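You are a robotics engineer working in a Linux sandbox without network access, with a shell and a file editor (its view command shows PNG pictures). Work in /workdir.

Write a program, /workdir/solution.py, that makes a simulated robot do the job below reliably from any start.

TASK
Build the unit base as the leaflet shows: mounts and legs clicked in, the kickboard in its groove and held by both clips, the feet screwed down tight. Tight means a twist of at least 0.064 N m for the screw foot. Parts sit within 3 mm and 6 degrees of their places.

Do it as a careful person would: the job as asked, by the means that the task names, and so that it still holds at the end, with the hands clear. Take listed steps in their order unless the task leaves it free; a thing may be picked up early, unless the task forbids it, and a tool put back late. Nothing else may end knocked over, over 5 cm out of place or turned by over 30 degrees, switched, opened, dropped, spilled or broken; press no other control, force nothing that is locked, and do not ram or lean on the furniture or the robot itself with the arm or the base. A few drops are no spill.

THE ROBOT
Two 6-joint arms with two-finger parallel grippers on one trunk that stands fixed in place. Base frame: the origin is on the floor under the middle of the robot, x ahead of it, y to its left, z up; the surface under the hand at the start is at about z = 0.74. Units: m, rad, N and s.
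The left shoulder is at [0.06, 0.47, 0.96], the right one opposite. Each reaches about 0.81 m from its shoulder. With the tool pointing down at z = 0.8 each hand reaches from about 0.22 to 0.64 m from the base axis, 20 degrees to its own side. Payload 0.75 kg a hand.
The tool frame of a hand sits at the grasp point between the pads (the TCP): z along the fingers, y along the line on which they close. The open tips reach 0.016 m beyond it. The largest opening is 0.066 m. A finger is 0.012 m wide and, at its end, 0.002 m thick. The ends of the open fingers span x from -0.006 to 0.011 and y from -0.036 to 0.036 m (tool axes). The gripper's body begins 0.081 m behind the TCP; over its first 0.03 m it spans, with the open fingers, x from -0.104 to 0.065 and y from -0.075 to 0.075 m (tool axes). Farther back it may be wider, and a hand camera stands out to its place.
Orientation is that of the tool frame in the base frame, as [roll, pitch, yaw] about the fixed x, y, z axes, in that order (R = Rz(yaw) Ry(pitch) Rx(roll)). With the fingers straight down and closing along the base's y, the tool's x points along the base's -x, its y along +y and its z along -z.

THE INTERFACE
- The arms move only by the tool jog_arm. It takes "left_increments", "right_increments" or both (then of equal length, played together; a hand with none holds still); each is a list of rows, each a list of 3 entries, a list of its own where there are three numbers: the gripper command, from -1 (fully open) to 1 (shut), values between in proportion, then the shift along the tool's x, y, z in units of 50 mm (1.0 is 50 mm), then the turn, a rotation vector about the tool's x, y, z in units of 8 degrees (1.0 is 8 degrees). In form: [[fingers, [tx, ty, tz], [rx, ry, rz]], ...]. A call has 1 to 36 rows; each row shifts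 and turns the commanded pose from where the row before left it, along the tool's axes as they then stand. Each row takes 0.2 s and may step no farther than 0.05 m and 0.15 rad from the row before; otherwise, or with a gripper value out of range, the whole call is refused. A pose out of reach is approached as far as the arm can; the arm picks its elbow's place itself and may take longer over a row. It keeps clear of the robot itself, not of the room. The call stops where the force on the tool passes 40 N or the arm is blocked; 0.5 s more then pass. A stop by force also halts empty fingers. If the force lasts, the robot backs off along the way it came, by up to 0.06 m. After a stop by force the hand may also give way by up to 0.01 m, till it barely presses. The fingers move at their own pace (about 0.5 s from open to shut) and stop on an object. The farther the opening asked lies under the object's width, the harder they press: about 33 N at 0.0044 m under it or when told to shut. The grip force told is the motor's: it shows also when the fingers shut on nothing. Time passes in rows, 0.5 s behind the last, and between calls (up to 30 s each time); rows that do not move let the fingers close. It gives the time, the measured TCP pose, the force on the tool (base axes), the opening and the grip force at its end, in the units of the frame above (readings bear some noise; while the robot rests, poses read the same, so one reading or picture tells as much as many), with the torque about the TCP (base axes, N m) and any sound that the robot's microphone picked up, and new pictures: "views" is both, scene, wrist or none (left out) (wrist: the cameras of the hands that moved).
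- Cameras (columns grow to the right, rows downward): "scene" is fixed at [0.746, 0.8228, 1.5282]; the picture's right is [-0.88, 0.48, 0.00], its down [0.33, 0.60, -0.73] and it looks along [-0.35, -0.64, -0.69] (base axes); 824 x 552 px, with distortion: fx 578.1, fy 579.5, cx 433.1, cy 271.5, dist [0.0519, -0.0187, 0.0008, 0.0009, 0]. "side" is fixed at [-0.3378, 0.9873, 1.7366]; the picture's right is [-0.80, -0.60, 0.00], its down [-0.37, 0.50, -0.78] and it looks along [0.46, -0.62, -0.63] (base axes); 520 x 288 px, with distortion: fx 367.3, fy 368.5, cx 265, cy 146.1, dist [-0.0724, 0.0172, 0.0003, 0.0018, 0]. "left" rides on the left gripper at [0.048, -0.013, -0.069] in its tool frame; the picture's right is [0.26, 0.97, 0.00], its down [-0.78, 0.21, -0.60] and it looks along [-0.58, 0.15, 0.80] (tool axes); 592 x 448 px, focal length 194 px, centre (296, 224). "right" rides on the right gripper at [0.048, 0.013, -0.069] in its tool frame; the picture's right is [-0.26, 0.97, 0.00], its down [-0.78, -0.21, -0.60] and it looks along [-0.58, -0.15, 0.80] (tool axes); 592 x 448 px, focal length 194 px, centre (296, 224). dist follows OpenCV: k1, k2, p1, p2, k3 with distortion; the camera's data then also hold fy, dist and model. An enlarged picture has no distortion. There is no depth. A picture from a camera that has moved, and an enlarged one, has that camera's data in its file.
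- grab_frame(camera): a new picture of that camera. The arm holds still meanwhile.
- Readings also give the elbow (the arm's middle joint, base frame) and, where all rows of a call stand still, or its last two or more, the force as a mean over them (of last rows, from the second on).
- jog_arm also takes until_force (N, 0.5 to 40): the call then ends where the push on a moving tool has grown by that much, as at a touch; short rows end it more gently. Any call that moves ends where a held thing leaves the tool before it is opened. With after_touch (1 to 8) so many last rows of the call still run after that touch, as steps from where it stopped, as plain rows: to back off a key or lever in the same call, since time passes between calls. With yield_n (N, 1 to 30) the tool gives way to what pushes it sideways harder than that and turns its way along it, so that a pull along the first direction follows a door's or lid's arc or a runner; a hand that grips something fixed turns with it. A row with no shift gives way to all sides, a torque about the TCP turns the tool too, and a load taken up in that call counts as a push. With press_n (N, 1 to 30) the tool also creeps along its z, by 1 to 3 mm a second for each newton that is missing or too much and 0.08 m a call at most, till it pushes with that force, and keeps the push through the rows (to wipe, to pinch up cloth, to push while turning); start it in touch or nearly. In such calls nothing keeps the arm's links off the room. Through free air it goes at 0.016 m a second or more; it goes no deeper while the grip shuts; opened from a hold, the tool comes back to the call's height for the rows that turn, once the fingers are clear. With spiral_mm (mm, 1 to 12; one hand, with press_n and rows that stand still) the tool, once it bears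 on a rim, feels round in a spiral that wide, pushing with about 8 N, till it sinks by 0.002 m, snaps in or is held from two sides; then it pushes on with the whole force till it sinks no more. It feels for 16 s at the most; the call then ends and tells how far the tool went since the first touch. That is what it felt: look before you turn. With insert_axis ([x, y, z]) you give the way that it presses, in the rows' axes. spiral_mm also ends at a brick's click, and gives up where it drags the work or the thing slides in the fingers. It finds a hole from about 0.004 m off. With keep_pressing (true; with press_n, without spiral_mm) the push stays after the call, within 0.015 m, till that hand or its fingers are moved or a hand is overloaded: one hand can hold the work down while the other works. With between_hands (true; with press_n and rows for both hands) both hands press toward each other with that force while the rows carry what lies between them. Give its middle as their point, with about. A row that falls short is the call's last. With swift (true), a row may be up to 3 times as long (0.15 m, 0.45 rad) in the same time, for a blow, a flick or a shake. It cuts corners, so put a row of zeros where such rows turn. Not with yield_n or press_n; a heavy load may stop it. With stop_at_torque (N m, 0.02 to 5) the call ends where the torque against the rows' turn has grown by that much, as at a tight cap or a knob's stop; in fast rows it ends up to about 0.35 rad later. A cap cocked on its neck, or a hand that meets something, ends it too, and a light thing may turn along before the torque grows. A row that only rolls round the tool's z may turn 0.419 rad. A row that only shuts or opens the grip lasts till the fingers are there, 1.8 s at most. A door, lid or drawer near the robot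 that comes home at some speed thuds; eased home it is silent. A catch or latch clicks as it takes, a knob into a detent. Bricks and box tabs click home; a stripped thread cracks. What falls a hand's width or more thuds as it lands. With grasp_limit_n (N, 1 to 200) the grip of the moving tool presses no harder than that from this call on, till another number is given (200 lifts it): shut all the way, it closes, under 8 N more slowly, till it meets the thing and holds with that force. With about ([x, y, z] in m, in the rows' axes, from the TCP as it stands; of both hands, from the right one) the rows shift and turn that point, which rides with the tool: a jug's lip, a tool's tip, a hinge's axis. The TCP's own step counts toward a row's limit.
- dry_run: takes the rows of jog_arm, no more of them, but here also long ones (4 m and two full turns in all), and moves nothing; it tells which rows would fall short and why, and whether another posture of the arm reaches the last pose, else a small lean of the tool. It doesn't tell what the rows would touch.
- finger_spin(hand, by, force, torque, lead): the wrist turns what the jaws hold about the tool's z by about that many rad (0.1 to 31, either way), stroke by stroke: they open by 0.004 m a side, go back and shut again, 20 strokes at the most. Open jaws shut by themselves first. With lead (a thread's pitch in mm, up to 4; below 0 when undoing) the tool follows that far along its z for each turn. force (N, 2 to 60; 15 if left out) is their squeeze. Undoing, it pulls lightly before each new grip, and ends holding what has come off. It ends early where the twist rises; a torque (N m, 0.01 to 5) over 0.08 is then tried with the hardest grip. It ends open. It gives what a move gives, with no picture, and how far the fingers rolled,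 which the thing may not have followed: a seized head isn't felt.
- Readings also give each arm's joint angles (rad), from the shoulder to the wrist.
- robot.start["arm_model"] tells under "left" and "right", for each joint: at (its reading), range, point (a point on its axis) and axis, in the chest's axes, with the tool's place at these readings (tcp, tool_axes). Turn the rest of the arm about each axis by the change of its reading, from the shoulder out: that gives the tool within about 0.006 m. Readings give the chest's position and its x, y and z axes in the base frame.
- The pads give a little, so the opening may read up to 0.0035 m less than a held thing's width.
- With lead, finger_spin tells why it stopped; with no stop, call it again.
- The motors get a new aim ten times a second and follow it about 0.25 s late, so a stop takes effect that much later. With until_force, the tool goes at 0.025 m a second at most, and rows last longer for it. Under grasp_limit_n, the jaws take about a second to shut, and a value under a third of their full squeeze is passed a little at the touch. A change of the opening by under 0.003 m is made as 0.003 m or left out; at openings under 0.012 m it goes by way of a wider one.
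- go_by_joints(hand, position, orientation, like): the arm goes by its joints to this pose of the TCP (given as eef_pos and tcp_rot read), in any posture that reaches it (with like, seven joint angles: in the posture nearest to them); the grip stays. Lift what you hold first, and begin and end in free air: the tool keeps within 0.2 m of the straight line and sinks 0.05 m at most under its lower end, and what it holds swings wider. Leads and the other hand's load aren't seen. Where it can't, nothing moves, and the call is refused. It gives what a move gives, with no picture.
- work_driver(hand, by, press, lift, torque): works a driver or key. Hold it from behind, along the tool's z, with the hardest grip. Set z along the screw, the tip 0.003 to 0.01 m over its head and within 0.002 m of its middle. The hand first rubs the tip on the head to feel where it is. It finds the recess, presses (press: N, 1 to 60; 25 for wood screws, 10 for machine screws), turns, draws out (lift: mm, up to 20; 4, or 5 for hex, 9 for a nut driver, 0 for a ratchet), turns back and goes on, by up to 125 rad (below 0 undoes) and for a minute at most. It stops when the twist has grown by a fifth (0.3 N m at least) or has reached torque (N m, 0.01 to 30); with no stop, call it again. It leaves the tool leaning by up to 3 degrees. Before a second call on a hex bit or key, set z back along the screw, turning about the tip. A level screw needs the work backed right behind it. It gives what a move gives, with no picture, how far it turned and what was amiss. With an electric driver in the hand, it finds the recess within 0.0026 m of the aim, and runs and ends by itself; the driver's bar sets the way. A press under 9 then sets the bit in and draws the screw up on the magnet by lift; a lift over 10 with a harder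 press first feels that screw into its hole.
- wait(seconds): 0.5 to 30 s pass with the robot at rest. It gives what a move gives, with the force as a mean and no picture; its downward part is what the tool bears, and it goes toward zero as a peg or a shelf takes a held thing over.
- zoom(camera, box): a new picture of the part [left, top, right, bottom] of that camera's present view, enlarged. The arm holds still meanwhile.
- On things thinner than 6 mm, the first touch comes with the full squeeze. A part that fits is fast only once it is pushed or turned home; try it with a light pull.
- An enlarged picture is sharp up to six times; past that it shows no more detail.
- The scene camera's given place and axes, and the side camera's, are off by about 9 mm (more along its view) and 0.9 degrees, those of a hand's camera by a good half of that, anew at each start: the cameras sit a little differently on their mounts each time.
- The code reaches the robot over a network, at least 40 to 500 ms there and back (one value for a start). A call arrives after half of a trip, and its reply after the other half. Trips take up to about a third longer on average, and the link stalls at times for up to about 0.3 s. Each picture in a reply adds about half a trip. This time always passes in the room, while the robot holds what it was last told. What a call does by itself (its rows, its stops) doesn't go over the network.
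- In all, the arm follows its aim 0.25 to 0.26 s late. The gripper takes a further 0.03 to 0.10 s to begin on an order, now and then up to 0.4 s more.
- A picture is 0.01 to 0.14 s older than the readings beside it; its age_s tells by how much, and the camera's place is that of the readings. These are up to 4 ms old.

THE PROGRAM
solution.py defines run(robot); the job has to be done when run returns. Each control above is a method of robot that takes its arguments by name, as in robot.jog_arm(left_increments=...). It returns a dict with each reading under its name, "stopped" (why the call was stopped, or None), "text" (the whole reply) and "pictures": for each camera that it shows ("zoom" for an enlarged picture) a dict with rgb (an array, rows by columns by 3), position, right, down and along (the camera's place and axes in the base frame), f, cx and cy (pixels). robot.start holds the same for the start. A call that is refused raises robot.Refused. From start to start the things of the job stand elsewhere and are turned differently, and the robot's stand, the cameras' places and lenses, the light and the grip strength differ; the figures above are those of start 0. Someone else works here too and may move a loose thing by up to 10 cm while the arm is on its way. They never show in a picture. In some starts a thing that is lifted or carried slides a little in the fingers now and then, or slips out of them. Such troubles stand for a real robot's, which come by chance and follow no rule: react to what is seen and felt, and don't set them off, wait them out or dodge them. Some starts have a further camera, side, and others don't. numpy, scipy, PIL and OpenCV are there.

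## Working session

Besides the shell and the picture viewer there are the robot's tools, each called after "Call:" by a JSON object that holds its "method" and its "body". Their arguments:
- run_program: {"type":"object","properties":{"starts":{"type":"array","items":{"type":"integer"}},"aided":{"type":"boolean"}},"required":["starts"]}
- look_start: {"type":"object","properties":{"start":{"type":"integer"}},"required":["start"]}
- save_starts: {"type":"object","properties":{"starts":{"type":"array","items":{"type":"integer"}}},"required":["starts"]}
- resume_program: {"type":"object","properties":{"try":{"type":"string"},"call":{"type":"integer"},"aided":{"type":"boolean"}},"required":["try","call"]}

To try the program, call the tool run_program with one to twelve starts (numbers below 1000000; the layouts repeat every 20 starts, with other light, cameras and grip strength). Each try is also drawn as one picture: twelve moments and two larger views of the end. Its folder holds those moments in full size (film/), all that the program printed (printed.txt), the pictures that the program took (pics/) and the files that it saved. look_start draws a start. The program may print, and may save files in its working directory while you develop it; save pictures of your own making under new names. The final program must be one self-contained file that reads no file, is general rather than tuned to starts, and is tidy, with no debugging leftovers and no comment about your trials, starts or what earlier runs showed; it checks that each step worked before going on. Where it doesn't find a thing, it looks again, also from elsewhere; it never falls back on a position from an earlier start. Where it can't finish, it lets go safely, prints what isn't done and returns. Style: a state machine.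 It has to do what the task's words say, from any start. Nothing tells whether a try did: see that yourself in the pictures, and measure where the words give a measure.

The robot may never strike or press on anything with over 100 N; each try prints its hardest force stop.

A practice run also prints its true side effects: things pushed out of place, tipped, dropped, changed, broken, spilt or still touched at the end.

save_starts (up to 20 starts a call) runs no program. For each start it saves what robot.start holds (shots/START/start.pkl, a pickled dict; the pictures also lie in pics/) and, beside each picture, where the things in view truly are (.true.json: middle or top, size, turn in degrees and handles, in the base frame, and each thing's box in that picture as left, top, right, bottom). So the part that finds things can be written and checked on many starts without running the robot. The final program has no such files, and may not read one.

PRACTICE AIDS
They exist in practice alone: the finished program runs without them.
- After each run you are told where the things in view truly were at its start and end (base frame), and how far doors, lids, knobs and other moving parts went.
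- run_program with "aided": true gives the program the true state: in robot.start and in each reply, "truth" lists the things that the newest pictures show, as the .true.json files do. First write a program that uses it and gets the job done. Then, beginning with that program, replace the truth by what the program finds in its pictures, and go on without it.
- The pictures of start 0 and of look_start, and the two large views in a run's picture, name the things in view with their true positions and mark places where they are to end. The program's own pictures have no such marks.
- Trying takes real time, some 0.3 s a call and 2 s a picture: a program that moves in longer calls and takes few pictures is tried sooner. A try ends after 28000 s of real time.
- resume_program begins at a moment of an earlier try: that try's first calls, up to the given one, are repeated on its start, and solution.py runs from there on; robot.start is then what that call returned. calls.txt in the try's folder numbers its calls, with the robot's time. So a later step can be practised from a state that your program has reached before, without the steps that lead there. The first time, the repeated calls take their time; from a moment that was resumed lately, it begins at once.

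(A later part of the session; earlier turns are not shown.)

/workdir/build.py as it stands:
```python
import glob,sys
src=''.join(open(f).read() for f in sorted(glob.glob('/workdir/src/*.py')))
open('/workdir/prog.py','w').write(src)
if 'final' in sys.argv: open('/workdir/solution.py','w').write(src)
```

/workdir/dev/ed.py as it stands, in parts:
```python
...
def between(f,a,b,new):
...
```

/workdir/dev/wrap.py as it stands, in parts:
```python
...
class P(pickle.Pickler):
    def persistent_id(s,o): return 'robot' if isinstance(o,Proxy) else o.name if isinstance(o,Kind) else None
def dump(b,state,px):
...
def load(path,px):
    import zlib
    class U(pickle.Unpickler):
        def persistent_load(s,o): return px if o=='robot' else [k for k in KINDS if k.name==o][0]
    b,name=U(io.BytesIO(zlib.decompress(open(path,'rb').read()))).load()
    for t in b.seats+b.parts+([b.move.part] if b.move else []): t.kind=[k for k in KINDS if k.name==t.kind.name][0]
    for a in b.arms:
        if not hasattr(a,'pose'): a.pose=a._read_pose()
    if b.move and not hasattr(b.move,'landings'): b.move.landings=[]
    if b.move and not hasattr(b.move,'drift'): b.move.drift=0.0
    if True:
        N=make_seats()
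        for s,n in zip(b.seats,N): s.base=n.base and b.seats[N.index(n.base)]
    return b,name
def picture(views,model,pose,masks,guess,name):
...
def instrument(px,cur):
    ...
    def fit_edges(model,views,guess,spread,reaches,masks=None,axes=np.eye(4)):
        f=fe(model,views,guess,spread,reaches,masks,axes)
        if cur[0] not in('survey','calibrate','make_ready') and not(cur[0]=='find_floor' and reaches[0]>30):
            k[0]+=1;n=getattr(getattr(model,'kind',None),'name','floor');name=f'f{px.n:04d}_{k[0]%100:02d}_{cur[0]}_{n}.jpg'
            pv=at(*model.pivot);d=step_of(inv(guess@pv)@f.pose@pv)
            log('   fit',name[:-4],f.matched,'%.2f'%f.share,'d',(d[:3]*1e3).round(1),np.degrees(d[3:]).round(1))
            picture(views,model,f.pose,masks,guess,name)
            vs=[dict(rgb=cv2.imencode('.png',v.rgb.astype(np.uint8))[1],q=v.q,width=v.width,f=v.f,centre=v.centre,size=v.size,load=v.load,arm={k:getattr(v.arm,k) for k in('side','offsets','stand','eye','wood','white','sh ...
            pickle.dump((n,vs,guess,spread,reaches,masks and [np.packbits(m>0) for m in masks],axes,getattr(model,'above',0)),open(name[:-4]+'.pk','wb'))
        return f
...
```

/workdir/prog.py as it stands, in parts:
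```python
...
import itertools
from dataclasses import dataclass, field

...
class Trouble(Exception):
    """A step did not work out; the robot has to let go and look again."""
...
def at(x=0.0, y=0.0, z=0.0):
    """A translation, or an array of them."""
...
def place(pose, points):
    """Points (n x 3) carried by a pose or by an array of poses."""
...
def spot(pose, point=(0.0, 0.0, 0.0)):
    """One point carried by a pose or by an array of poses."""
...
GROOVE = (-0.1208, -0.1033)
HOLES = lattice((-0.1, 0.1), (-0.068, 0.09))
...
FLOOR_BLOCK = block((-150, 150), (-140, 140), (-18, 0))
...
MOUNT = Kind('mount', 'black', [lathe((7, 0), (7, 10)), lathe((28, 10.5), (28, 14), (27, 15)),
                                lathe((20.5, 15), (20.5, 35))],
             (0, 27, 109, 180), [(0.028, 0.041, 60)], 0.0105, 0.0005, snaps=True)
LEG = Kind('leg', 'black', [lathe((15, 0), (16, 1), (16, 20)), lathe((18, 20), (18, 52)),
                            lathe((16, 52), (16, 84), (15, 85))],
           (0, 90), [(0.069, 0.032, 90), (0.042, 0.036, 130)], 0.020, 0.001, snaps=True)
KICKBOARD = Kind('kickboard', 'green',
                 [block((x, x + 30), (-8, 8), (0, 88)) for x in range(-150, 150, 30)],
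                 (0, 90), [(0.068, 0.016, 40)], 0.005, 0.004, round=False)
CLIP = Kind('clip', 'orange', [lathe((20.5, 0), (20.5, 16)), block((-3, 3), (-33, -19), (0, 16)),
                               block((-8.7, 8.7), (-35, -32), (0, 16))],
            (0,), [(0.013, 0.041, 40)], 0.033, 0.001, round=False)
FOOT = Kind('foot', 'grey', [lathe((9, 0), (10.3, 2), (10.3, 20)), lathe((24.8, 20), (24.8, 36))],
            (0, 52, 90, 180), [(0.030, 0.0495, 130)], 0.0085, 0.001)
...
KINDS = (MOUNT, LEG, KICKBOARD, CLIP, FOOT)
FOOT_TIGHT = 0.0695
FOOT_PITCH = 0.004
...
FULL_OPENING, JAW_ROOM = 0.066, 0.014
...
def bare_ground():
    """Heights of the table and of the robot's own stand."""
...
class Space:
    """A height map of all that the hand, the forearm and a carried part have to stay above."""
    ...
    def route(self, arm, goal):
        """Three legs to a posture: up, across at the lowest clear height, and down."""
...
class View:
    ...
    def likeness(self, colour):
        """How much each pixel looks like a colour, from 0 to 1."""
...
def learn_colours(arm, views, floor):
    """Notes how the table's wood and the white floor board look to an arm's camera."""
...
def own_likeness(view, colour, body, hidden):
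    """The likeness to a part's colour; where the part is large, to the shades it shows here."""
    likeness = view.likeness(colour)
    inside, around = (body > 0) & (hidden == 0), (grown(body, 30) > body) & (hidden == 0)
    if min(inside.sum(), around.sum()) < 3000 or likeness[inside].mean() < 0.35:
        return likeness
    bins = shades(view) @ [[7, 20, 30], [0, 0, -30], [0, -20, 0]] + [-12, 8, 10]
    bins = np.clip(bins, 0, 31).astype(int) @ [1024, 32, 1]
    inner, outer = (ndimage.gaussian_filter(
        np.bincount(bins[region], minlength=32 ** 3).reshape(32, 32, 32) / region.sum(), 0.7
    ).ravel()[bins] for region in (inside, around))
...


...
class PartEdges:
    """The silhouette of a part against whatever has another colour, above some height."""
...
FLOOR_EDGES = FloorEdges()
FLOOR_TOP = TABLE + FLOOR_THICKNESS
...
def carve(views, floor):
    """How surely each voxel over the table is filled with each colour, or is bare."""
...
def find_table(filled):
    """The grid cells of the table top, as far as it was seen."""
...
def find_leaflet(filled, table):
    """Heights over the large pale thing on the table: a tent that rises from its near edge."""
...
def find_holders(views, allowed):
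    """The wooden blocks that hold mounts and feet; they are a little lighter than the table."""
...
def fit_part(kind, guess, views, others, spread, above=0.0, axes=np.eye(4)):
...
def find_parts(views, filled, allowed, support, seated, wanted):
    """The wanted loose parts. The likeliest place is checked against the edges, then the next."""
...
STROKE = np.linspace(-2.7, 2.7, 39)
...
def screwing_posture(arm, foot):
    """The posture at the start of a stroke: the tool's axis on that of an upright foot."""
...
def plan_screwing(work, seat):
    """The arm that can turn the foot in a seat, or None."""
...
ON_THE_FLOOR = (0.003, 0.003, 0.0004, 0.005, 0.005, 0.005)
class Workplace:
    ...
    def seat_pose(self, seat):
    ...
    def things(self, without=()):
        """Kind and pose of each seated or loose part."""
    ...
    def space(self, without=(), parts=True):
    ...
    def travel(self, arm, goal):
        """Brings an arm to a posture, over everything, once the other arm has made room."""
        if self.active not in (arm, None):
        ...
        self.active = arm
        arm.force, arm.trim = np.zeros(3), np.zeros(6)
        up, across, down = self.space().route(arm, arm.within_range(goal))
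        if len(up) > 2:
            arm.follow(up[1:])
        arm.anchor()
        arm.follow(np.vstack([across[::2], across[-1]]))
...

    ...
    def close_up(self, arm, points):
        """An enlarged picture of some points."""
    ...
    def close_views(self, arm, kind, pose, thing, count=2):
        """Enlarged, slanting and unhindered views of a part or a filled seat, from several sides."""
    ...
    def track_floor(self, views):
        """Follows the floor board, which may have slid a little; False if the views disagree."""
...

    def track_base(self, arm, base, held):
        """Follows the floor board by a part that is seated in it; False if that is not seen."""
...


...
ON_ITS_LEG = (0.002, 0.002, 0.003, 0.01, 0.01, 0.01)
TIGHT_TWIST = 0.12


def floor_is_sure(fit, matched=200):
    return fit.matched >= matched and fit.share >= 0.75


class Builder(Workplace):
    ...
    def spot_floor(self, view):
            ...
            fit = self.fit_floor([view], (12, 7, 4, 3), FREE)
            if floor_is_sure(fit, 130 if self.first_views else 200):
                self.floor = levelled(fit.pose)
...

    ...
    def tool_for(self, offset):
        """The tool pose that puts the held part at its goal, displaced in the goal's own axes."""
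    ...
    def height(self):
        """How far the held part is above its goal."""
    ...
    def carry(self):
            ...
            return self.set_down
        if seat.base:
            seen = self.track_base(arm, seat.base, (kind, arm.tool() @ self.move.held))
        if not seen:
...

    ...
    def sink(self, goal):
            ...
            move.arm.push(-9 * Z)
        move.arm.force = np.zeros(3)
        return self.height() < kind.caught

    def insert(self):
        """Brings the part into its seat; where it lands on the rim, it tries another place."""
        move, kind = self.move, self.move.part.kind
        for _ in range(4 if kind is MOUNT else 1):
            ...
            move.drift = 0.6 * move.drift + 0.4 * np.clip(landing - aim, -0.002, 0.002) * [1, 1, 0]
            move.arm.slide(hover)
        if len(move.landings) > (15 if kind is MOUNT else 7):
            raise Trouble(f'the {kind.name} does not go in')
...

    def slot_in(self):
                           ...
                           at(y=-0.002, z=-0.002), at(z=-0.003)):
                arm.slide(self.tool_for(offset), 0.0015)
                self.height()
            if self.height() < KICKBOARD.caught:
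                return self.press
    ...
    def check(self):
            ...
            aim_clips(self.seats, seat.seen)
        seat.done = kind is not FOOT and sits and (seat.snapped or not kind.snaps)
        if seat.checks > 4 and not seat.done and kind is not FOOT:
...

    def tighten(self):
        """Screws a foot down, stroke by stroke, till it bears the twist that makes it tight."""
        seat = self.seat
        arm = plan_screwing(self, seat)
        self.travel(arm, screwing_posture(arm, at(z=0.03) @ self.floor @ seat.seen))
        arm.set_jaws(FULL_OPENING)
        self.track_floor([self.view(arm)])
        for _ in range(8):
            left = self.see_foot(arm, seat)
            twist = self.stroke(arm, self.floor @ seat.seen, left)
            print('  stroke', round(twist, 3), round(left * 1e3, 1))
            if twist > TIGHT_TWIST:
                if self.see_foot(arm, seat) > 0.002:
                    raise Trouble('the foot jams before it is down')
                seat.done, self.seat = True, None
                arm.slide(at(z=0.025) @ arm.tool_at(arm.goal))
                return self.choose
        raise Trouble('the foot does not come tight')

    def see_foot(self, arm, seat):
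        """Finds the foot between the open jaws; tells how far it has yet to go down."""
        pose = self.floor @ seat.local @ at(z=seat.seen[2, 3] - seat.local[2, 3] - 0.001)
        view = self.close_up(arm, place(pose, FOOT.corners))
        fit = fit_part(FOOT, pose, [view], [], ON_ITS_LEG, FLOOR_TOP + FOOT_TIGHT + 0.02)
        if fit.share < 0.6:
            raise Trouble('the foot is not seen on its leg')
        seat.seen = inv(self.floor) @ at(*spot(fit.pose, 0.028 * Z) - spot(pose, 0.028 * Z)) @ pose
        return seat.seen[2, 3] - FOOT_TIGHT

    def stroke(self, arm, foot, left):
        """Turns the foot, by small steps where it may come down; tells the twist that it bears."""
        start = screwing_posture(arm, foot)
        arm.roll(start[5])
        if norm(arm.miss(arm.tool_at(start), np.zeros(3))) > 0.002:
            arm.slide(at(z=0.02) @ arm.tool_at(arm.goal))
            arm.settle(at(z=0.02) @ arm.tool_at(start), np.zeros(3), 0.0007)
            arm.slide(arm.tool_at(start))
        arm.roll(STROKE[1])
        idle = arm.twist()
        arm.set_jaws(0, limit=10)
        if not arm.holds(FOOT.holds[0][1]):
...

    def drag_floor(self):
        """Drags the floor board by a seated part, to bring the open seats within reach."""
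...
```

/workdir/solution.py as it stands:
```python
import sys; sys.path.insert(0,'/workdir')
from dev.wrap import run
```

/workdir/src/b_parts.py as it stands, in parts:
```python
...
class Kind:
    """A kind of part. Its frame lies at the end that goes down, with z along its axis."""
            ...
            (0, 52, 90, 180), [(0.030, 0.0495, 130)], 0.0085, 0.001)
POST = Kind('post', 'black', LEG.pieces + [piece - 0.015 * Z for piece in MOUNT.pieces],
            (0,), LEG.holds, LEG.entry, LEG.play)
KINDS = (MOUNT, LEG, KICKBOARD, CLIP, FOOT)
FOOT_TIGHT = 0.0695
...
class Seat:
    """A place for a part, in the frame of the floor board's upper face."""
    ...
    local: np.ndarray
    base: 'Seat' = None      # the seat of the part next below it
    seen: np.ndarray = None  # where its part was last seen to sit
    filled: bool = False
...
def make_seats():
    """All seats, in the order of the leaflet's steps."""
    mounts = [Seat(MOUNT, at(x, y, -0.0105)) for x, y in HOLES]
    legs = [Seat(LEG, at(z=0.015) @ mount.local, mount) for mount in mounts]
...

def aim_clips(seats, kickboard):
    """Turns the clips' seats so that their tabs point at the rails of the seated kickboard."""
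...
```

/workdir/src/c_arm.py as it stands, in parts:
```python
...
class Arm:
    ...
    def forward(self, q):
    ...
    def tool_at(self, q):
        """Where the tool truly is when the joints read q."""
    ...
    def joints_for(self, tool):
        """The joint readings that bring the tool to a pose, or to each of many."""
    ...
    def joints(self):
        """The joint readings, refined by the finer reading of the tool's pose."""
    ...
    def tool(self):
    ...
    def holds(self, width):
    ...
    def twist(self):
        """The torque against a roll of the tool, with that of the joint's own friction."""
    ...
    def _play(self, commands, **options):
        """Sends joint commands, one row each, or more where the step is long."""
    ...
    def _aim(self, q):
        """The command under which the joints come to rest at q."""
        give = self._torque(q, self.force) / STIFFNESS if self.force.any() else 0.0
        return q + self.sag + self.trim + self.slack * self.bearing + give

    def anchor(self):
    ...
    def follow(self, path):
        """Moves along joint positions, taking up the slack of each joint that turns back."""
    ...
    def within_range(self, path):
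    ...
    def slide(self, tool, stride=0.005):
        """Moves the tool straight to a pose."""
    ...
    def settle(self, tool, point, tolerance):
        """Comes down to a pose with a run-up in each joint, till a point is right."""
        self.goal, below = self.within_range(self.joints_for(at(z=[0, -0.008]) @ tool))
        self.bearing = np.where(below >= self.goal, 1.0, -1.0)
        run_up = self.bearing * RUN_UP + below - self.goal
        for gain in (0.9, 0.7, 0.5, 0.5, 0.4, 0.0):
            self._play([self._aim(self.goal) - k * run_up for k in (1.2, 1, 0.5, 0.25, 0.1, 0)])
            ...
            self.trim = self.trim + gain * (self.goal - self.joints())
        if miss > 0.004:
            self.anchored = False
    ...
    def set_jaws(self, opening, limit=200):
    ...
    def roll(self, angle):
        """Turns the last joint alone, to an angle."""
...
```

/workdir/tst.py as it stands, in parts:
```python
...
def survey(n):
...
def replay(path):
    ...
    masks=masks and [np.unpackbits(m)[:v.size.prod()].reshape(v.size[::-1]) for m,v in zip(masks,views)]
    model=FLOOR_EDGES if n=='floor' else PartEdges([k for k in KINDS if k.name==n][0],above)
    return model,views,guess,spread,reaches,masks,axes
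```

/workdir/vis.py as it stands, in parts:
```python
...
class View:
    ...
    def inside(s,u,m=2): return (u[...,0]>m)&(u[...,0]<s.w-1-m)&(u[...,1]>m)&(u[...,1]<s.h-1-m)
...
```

```bash
cd /workdir && export OMP_NUM_THREADS=1 && python3 - <<'E'
from dev.ed import *
# arm
sub('c',"""        return q + self.sag + self.trim + self.slack * self.bearing + give
""","""        stretch = max(1.0, (norm((spot(self.forward(q)) - self.shoulder)[:2]) / 0.4) ** 2)
        return q + self.sag * [1, stretch, 1, 1, 1, 1] + self.trim + self.slack * self.bearing + give
""")
between('c',"        for gain in (0.9, 0.7","        if miss > 0.004:","""
        def come_down():
            self._play([self._aim(self.goal) - k * run_up for k in (1.2, 1, 0.5, 0.25, 0.1, 0)])

        if not self.trim.any():
            goal, self.goal = self.goal, 2 * self.goal - below
            come_down()
            self.goal, self.trim = goal, 0.9 * (self.goal - self.joints())
        for gain in (0.7, 0.6, 0.5, 0.4, 0.0):
            come_down()
            miss = norm(self.miss(tool, point) * [1, 1, 0.3])
            if not tolerance < miss < 0.02:
                break
            self.trim = self.trim + gain * (self.goal - self.joints())
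""")
sub('c','''"""Comes down to a pose with a run-up in each joint, till a point is right."""''','''"""Comes down to a pose with a run-up in each joint, till a point is right.

        The first go ends a little higher, for the sag at this place is not known yet.
        """''')
sub('h',"""        arm.force, arm.trim = np.zeros(3), np.zeros(6)
        up, across, down = self.space().route(arm, arm.within_range(goal))
        if len(up) > 2:
            arm.follow(up[1:])
""","""        arm.force = np.zeros(3)
        up, across, down = self.space().route(arm, arm.within_range(goal))
        if len(up) > 2:
            arm.follow(up[1:])
        arm.trim = np.zeros(6)
""")
sub('k',"            move.arm.slide(hover)\n","            move.arm.slide(at(z=0.008) @ hover)\n")
# column tracking
between('b',"POST = Kind(","KINDS = (","")
sub('b',"    base: 'Seat' = None      # the seat of the part next below it\n","")
between('b','    mounts = [Seat(MOUNT','def aim_clips','''    return ([Seat(MOUNT, at(x, y, -0.0105)) for x, y in HOLES]
            + [Seat(LEG, at(x, y, 0.0045)) for x, y in HOLES]
            + [Seat(KICKBOARD, at(0.0, np.mean(GROOVE), -0.005))]
            + [Seat(CLIP, at(x, y, 0.0565)) for x, y in HOLES if y < 0]
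            + [Seat(FOOT, at(x, y, 0.081)) for x, y in HOLES])


''')
sub('a',"import dataclass, field","import dataclass, field, replace")
between('h',"    def track_base(",None,'''    def below(self, seat):
        """The filled seats that a seat stands on, from the floor board up."""
        return [other for other in self.seats[:self.seats.index(seat)]
                if norm((other.local - seat.local)[:2, 3]) < 0.001]

    def track_post(self, arm, seats, held):
        """Follows the floor board by the parts that stand in one hole; False if they are not seen."""
        main = seats[:2][-1]
        post = replace(main.kind, pieces=[place(inv(main.local) @ seat.local, piece)
                                          for seat in seats for piece in seat.kind.pieces])
        pose, top = self.seat_pose(main), post.holds[0][0] * Z
        view = self.close_up(arm, place(pose, post.corners))
        fit = fit_part(post, pose, [view], self.things(without=seats) + [held], ON_THE_FLOOR, FLOOR_TOP)
        seen = fit.share > 0.6 and fit.matched > 40
        if seen:
            self.floor = at(*spot(fit.pose, top) - spot(pose, top)) @ self.floor
        return seen
''')
sub('k',"""        if seat.base:
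            seen = self.track_base(arm, seat.base, (kind, arm.tool() @ self.move.held))""","""        if self.below(seat):
            seen = self.track_post(arm, self.below(seat), (kind, arm.tool() @ self.move.held))""")
sub('e',"""    if min(inside.sum(), around.sum()) < 3000 or likeness[inside].mean() < 0.35:
""","""    bare = view.likeness('wood') + view.likeness('white')
    if min(inside.sum(), around.sum()) < 3000 or bare[inside].mean() > 0.6:
""")
# tighten
between('k','    def tighten(self):','    def drag_floor(self):','''    def tighten(self):
        """Screws a foot down, stroke by stroke, till it bears the twist that makes it tight."""
        seat, frictions = self.seat, []
        arm = plan_screwing(self, seat)
        self.travel(arm, screwing_posture(arm, at(z=0.03) @ self.floor @ seat.seen))
        arm.set_jaws(FULL_OPENING)
        self.track_floor([self.view(arm)])
        for _ in range(8):
            left = self.see_foot(arm, seat)
            self.wind_back(arm, self.floor @ seat.seen)
            frictions.append(arm.twist())
            if self.stroke(arm, left, np.mean(frictions) + TIGHT_TWIST):
                if self.see_foot(arm, seat) > 0.002:
                    raise Trouble('the foot jams before it is down')
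                seat.done, self.seat = True, None
                arm.slide(at(z=0.025) @ arm.tool_at(arm.goal))
                return self.choose
        raise Trouble('the foot does not come tight')

    def see_foot(self, arm, seat):
        """Finds the foot between the open jaws; tells how far it has yet to go down."""
        pose = self.floor @ seat.local @ at(z=seat.seen[2, 3] - seat.local[2, 3] - 0.001)
        view = self.close_up(arm, place(pose, FOOT.corners))
        fit = fit_part(FOOT, pose, [view], [], ON_ITS_LEG, FLOOR_TOP + FOOT_TIGHT + 0.02)
        if fit.share < 0.6:
            raise Trouble('the foot is not seen on its leg')
        shift = spot(fit.pose, 0.028 * Z) - spot(pose, 0.028 * Z)
        self.floor = at(*shift[:2]) @ self.floor
        seat.seen = inv(self.floor) @ at(*shift) @ pose
        return seat.seen[2, 3] - FOOT_TIGHT

    @staticmethod
    def wind_back(arm, foot):
        """Turns the open jaws back, centres them on the foot, and starts them forward."""
        start = arm.tool_at(screwing_posture(arm, foot))
        arm.roll(STROKE[0])
        if norm(arm.miss(start, np.zeros(3)) * [1, 1, 0.5]) > 0.0013:
            arm.slide(at(z=0.02) @ arm.tool_at(arm.goal))
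            arm.settle(at(z=0.02) @ start, np.zeros(3), 0.0007)
            arm.slide(start)
        arm.roll(STROKE[1])

    @staticmethod
    def stroke(arm, left, wanted):
        """Turns the foot, by small steps where it may come down; True once it bears a twist."""
        arm.set_jaws(0, limit=12)
        if not arm.holds(FOOT.holds[0][1]):
            raise Trouble('the foot is not between the jaws')
        sunk = FOOT_PITCH * (STROKE[2:] - STROKE[1]) / 2 / np.pi
        path = arm.joints_for(at(z=-np.minimum(sunk, left + 0.001)) @ arm.tool_at(arm.goal))
        path[:, 5], twists = STROKE[2:], [0.0, 0.0]
        for piece in np.split(path, np.flatnonzero(sunk[1:] > left - 0.0007) + 1):
            arm.follow(piece)
            twists.append(arm.twist())
            if np.mean(twists[-3:]) > wanted:
                break
        print('  stroke', round(left * 1e3, 1), round(wanted, 2), np.round(twists[2:], 2))
        arm.set_jaws(FULL_OPENING)
        return np.mean(twists[-3:]) > wanted

''')
sub('k',"TIGHT_TWIST = 0.12","TIGHT_TWIST = 0.13")
sub('k',"(seat.snapped or not kind.snaps)","(seat.snapped or not kind.snaps or seat.checks > 2)")
sub('k',"""def floor_is_sure(fit, matched=200):
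    return fit.matched >= matched and fit.share >= 0.75
""","""def floor_is_sure(fit, matched=200):
    return fit.matched * fit.share ** 2 >= matched * 0.6 and fit.share >= 0.75 and fit.doubt[:2, :2].trace() < 2e-6
""")
sub('k',"""    return fit.matched * fit.share ** 2 >= matched * 0.6 and fit.share >= 0.75 and fit.doubt[:2, :2].trace() < 2e-6
""","""    return fit.matched >= matched and fit.share >= 0.75 + 10 / matched - 0.05
""")
sub('k',"""    return fit.matched >= matched and fit.share >= 0.75 + 10 / matched - 0.05
""","""    return fit.matched >= matched and fit.share >= (0.75 if fit.matched > 130 else 0.9)
""")
sub('k',"130 if self.first_views else 200","90 if self.first_views else 200")
sub('k',"                arm.slide(self.tool_for(offset), 0.0015)\n                self.height()\n","                arm.slide(self.tool_for(offset), 0.0015)\n")
between('w',"    if True:\n","    return b,name","")
sub('w',"else o.name if isinstance(o,Kind) else None","else o.name if isinstance(o,Kind) else None")
sub('w',"pickle.dump((n,vs,guess,spread,reaches,masks and [np.packbits(m>0) for m in masks],axes,getattr(model,'above',0))","pickle.dump((n,vs,guess,spread,reaches,masks and [np.packbits(m>0) for m in masks],axes,(getattr(model,'above',0),n!='floor' and model.kind.pieces))")
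sub('tst.py',"""    model=FLOOR_EDGES if n=='floor' else PartEdges([k for k in KINDS if k.name==n][0],above)""","""    above,pieces=above if isinstance(above,tuple) else (above,None)
    k=n!='floor' and [k for k in KINDS if k.name==n][0]
    model=FLOOR_EDGES if n=='floor' else PartEdges(replace(k,pieces=pieces) if pieces else k,above)""")
E
python3 build.py; cat > dev/sum.sh <<'E'
#!/bin/bash
# summary of a batch: troubles, landings per run
for d in /workdir/runs/$1*; do echo "== $(basename $d) $(tail -1 $d/log.txt | cut -c1-90)"; awk '/^\[/{n=substr($1,2)+0} /^!!|Traceback|Error|REFUSED|missing \[./{print "  ",n,$0}' $d/log.txt | sed 's/  */ /g' | cut -c1-140; done
E
chmod +x dev/sum.sh; echo '{"until":"b.troubles>7 or px.n>2600"}' > dev/cfg.json; df -h /workdir | tail -1; du -sh runs/030_start0
```

```text
/dev/vda        252G  3.5G   78G   5% /
177M	runs/030_start0
```

Call:
{"method": "run_program", "body": {"starts": [103,104,105,107,108,115,116,117]}}

```text
start 103: the simulator could not run this start; take another

start 104: the simulator could not run this start; take another

start 105: the simulator could not run this start; take another

start 107: the program ran to its end; ended at 3185 s after 1617 calls; force stops 0; side effects: none; picture: runs/031_start107/film.png
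truly, at the start (base frame, m): unit floor middle [0.435, 0.013, 0.749], turned -91.0 degrees; kickboard middle [0.417, 0.217, 0.789], turned 175.0 degrees; kickboard clip middle [0.284, 0.494, 0.748], turned 102.0 degrees; kickboard clip middle [0.339, 0.403, 0.748], turned -36.0 degrees; leg mount middle [0.468, 0.422, 0.764], turned -94.0 degrees; unit leg middle [0.292, -0.263, 0.758], turned 84.0 degrees; screw foot middle [0.317, -0.387, 0.758], turned 64.0 degrees; leg mount middle [0.462, 0.336, 0.764], turned -94.0 degrees; unit leg middle [0.359, -0.233, 0.758], turned 79.0 degrees; screw foot middle [0.426, -0.508, 0.758], turned 158.0 degrees; leg mount middle [0.672, 0.269, 0.757], turned 54.0 degrees; unit leg middle [0.43, -0.2, 0.782], turned -75.0 degrees; screw foot middle [0.631, -0.357, 0.758], turned -122.0 degrees; leg mount middle [0.547, 0.33, 0.764], turned -94.0 degrees; unit leg middle [0.624, -0.166, 0.758], turned -132.0 degrees; screw foot middle [0.509, -0.185, 0.758], turned 103.0 degrees
truly, at the end (base frame, m): unit floor middle [0.371, 0.01, 0.749], turned -95.0 degrees; kickboard middle [0.263, 0.017, 0.797], turned -95.0 degrees; kickboard clip middle [0.288, -0.084, 0.822], turned -92.0 degrees; kickboard clip middle [0.304, 0.115, 0.822], turned -93.0 degrees; leg mount middle [0.295, -0.084, 0.765], turned -103.0 degrees; unit leg middle [0.469, 0.103, 0.805], turned 146.0 degrees; screw foot middle [0.469, 0.103, 0.845], turned -126.0 degrees; leg mount middle [0.469, 0.103, 0.765], turned -69.0 degrees; unit leg middle [0.453, -0.097, 0.805], turned 63.0 degrees; screw foot middle [0.295, -0.084, 0.845], turned -157.0 degrees; leg mount middle [0.453, -0.097, 0.765], turned 19.0 degrees; unit leg middle [0.295, -0.084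, 0.805], turned -72.0 degrees; screw foot middle [0.311, 0.115, 0.845], turned -84.0 degrees; leg mount middle [0.311, 0.115, 0.765], turned -129.0 degrees; unit leg middle [0.311, 0.115, 0.805], turned 168.0 degrees; screw foot middle [0.453, -0.097, 0.845], turned 40.0 degrees
done 15/15 troubles 2 calls 1617 t 3185 real 3854 cpu 231

start 108: the program ran to its end; ended at 2150 s after 1137 calls; force stops 5, the hardest at 61 N; side effects: lg clip is still touched; lg socket stand is still touched; picture: runs/031_start108/film.png
truly, at the start (base frame, m): unit floor middle [0.361, 0.108, 0.749], turned -92.0 degrees; kickboard middle [0.383, 0.328, 0.789], turned -179.0 degrees; kickboard clip middle [0.242, 0.519, 0.748], turned 71.0 degrees; kickboard clip middle [0.237, 0.389, 0.748], turned 112.0 degrees; leg mount middle [0.407, 0.503, 0.764], turned -90.0 degrees; unit leg middle [0.289, -0.085, 0.758], turned 176.0 degrees; screw foot middle [0.449, -0.402, 0.758], turned 124.0 degrees; leg mount middle [0.407, 0.417, 0.764], turned -90.0 degrees; unit leg middle [0.284, -0.162, 0.758], turned -6.0 degrees; screw foot middle [0.264, -0.241, 0.758], turned -105.0 degrees; leg mount middle [0.658, 0.573, 0.757], turned 167.0 degrees; unit leg middle [0.388, -0.122, 0.758], turned -68.0 degrees; screw foot middle [0.607, -0.213, 0.758], turned -179.0 degrees; leg mount middle [0.604, 0.444, 0.757], turned -129.0 degrees; unit leg middle [0.598, -0.125, 0.758], turned 179.0 degrees; screw foot middle [0.273, -0.336, 0.758], turned -134.0 degrees
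truly, at the end (base frame, m): unit floor middle [0.334, 0.133, 0.749], turned -88.0 degrees; kickboard middle [0.226, 0.138, 0.797], turned -88.0 degrees; kickboard clip middle [0.25, 0.519, 0.782], turned 71.0 degrees; kickboard clip middle [0.531, 0.006, 0.748], turned 179.0 degrees; leg mount middle [0.27, 0.031, 0.765], turned -157.0 degrees; unit leg middle [0.27, 0.031, 0.805], turned -18.0 degrees; screw foot middle [0.449, -0.402, 0.758], turned 124.0 degrees; leg mount middle [0.421, 0.236, 0.765], turned -107.0 degrees; unit leg middle [0.263, 0.231, 0.805], turned -20.0 degrees; screw foot middle [0.264, -0.241, 0.758], turned -105.0 degrees; leg mount middle [0.428, 0.037, 0.765], turned 122.0 degrees; unit leg middle [0.421, 0.236, 0.805], turned -104.0 degrees; screw foot middle [0.607, -0.213, 0.758], turned -179.0 degrees; leg mount middle [0.263, 0.231, 0.765], turned -170.0 degrees; unit leg middle [0.428, 0.037, 0.805], turned -90.0 degrees; screw foot middle [0.273, -0.336, 0.758], turned -134.0 degrees
done 9/15 troubles 8 calls 1137 t 2150 real 2736 cpu 201

start 115: the program ran to its end; ended at 3198 s after 1400 calls; force stops 0; side effects: lg clip is still touched; picture: runs/031_start115/film.png
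truly, at the start (base frame, m): unit floor middle [0.412, 0.004, 0.749], turned -94.0 degrees; kickboard middle [0.46, 0.213, 0.789], turned -179.0 degrees; kickboard clip middle [0.294, 0.397, 0.748], turned -164.0 degrees; kickboard clip middle [0.322, 0.289, 0.748], turned -24.0 degrees; leg mount middle [0.424, 0.408, 0.757], turned 78.0 degrees; unit leg middle [0.289, -0.205, 0.782], turned -90.0 degrees; screw foot middle [0.377, -0.285, 0.758], turned 75.0 degrees; leg mount middle [0.559, 0.328, 0.764], turned -99.0 degrees; unit leg middle [0.373, -0.201, 0.782], turned -97.0 degrees; screw foot middle [0.273, -0.306, 0.758], turned -94.0 degrees; leg mount middle [0.658, 0.399, 0.764], turned -99.0 degrees; unit leg middle [0.452, -0.226, 0.782], turned -97.0 degrees; screw foot middle [0.642, -0.245, 0.758], turned 68.0 degrees; leg mount middle [0.644, 0.314, 0.764], turned -99.0 degrees; unit leg middle [0.535, -0.215, 0.758], turned 15.0 degrees; screw foot middle [0.604, -0.348, 0.758], turned -81.0 degrees
truly, at the end (base frame, m): unit floor middle [0.382, 0.016, 0.749], turned -91.0 degrees; kickboard middle [0.278, 0.021, 0.799], turned -91.0 degrees; kickboard clip middle [0.356, 0.525, 1.039], turned -87.0 degrees; kickboard clip middle [0.323, 0.288, 0.748], turned -24.0 degrees; leg mount middle [0.47, -0.086, 0.765], turned 13.0 degrees; unit leg middle [0.316, 0.117, 0.805], turned -125.0 degrees; screw foot middle [0.377, -0.285, 0.758], turned 75.0 degrees; leg mount middle [0.316, 0.117, 0.765], turned -107.0 degrees; unit leg middle [0.312, -0.083, 0.805], turned -81.0 degrees; screw foot middle [0.273, -0.306, 0.758], turned -94.0 degrees; leg mount middle [0.474, 0.114, 0.765], turned -93.0 degrees; unit leg middle [0.47, -0.086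, 0.805], turned -86.0 degrees; screw foot middle [0.642, -0.245, 0.758], turned 68.0 degrees; leg mount middle [0.312, -0.083, 0.765], turned -137.0 degrees; unit leg middle [0.474, 0.114, 0.805], turned 129.0 degrees; screw foot middle [0.604, -0.348, 0.758], turned -81.0 degrees
done 9/15 troubles 8 calls 1400 t 3198 real 3746 cpu 213

start 116: the simulator could not run this start; take another

start 117: the simulator could not run this start; take another
```

```bash
cd /workdir; dev/sum.sh 031
```

```text
== 031_start103 [98 t184 r138 c17] survey 
== 031_start104 [98 t226 r161 c18] survey 
== 031_start105 [98 t224 r154 c17] survey 
== 031_start107 done 15/15 troubles 2 calls 1617 t 3185 real 3854 cpu 231
 98 missing []
 311 !! pick: the mount is not between the jaws
 330 missing []
 498 !! carry: right arm: stopped in row 11 (right hand): the held thing left the tool; the commanded pose is now the measured one
 507 missing []
== 031_start108 done 9/15 troubles 8 calls 1137 t 2150 real 2736 cpu 201
 101 missing []
 302 !! examine: the mount is not where it was
 320 missing []
 957 !! carry: the seat of the clip is not where it was
 1114 !! carry: the seat of the clip is not where it was
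 1131 !! set_down: left arm: stopped in row 3 (left hand): the force on the tool passed its limit at 61 N (the readings are from after the s
 1133 !! recover: left arm: stopped in row 3 (left hand): the force on the tool passed its limit at 52 N (the readings are from after the st
 1134 !! recover: left arm: stopped in row 3 (left hand): the force on the tool passed its limit at 50 N (the readings are from after the st
 1135 !! recover: left arm: stopped in row 3 (left hand): the force on the tool passed its limit at 52 N (the readings are from after the st
 1136 !! recover: left arm: stopped in row 3 (left hand): the force on the tool passed its limit at 50 N (the readings are from after the st
== 031_start115 done 9/15 troubles 8 calls 1400 t 3198 real 3746 cpu 213
 98 missing []
 570 !! carry: right arm: stopped in row 9 (right hand): the held thing left the tool; the commanded pose is now the measured one
 579 missing []
 737 !! slot_in: the kickboard does not go into the groove
 801 !! regrip: the fingers do not get around the kickboard
 970 !! insert: the clip does not go in
 1122 !! insert: the clip does not go in
 1275 !! insert: the clip does not go in
 1382 !! insert: the clip does not go in
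 1399 !! carry: left arm: out of reach
== 031_start116 [98 t226 r158 c21] survey 
== 031_start117 [98 t213 r152 c17] survey 
```

```bash
cd /workdir; free -m; cat /sys/fs/cgroup/memory.max /sys/fs/cgroup/memory.peak /sys/fs/cgroup/memory.events 2>/dev/null; dmesg 2>/dev/null | grep -i "oom\|killed" | tail -5; ls runs/031_start103 | head; tail -3 runs/031_start103/printed.txt runs/031_start103/calls.txt 2>/dev/null | cut -c1-200
```

```text
               total        used        free      shared  buff/cache   available
Mem:            3984         305        3739          13         128        3679
Swap:              0           0           0
f0019_01_find_floor_floor.jpg
f0019_01_find_floor_floor.pk
log.txt
pics
printed.txt
solution.py
```

```bash
cd /workdir && export OMP_NUM_THREADS=1 && cat > dev/mem.py <<'E'
import sys; sys.path.insert(0,'/workdir')
from tst import *
import resource,tracemalloc
def m(t): print(t,'peak MB',resource.getrusage(0).ru_maxrss//1024,'cpu %.0f'%time.process_time())
b,vs,_=survey(106);m('load')
for a in b.arms:learn_colours(a,[v for v in vs if v.arm is a and v.seen is not None],b.floor)
V=vs[-20:];F=carve(V,b.floor);m('carve')
b.table=find_table(F);G=np.maximum(bare_ground(),find_leaflet(F,b.table));H=find_holders(vs,b.table);m('holders')
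b.parts=find_parts(V,F,b.table&(G<0.8),Space(G,H+[place(b.floor,FLOOR_BLOCK)]).heights,[],[s.kind for s in b.seats]);m('parts %d'%len(b.parts))
b.ground=G
b.close_up=lambda *a:None;b.visit=lambda *a:[]
b.close_views(b.arms[0],MOUNT,b.parts[0].pose,b.parts[0]);m('close')
E
python3 dev/mem.py
```

```text
load peak MB 298 cpu 1
carve peak MB 598 cpu 12
holders peak MB 724 cpu 14
parts 15 peak MB 842 cpu 48Traceback (most recent call last):
  File "/workdir/dev/mem.py", line 12, in <module>
    b.close_views(b.arms[0],MOUNT,b.parts[0].pose,b.parts[0]);m('close')
    ~~~~~~~~~~~~~^^^^^^^^^^^^^^^^^^^^^^^^^^^^^^^^^^^^^^^^^^^^
  File "/workdir/prog.py", line 1543, in close_views
    postures, eyes, shown = self.outlooks(
                            ~~~~~~~~~~~~~^
        arm, [arm.facing(middle, *draw[3:]) @ at(*-draw[:3]) for draw in draws], targets)
        ^^^^^^^^^^^^^^^^^^^^^^^^^^^^^^^^^^^^^^^^^^^^^^^^^^^^^^^^^^^^^^^^^^^^^^^^^^^^^^^^^
  File "/workdir/prog.py", line 1492, in outlooks
    raise Trouble('no place to look from')
prog.Trouble: no place to look from
```

```bash
cd /workdir && ls && wc -l src/*.py && free -m && ls runs 2>/dev/null | tail -20
```

```text
__pycache__
build.py
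dev
ex.py
ex2.py
kin.py
lay.py
mont.py
old
pics
plot.py
prog.py
runs
shots
sil.py
solution.py
src
st
start0
tst.py
v
vis.py
  102 src/a_head.py
  113 src/b_parts.py
  270 src/c_arm.py
  122 src/d_space.py
  370 src/e_view.py
  201 src/f_find.py
  226 src/g_plan.py
  184 src/h_robot.py
  500 src/k_builder.py
 2088 total
               total        used        free      shared  buff/cache   available
Mem:            3984         347        3462          13         403        3637
Swap:              0           0           0
022_start113
022_start114
022_start118
022_start119
023_start0
024_start0
025_start0
026_start0
027_start0
028_start0
029_start0
030_start0
031_start103
031_start104
031_start105
031_start107
031_start108
031_start115
031_start116
031_start117
```

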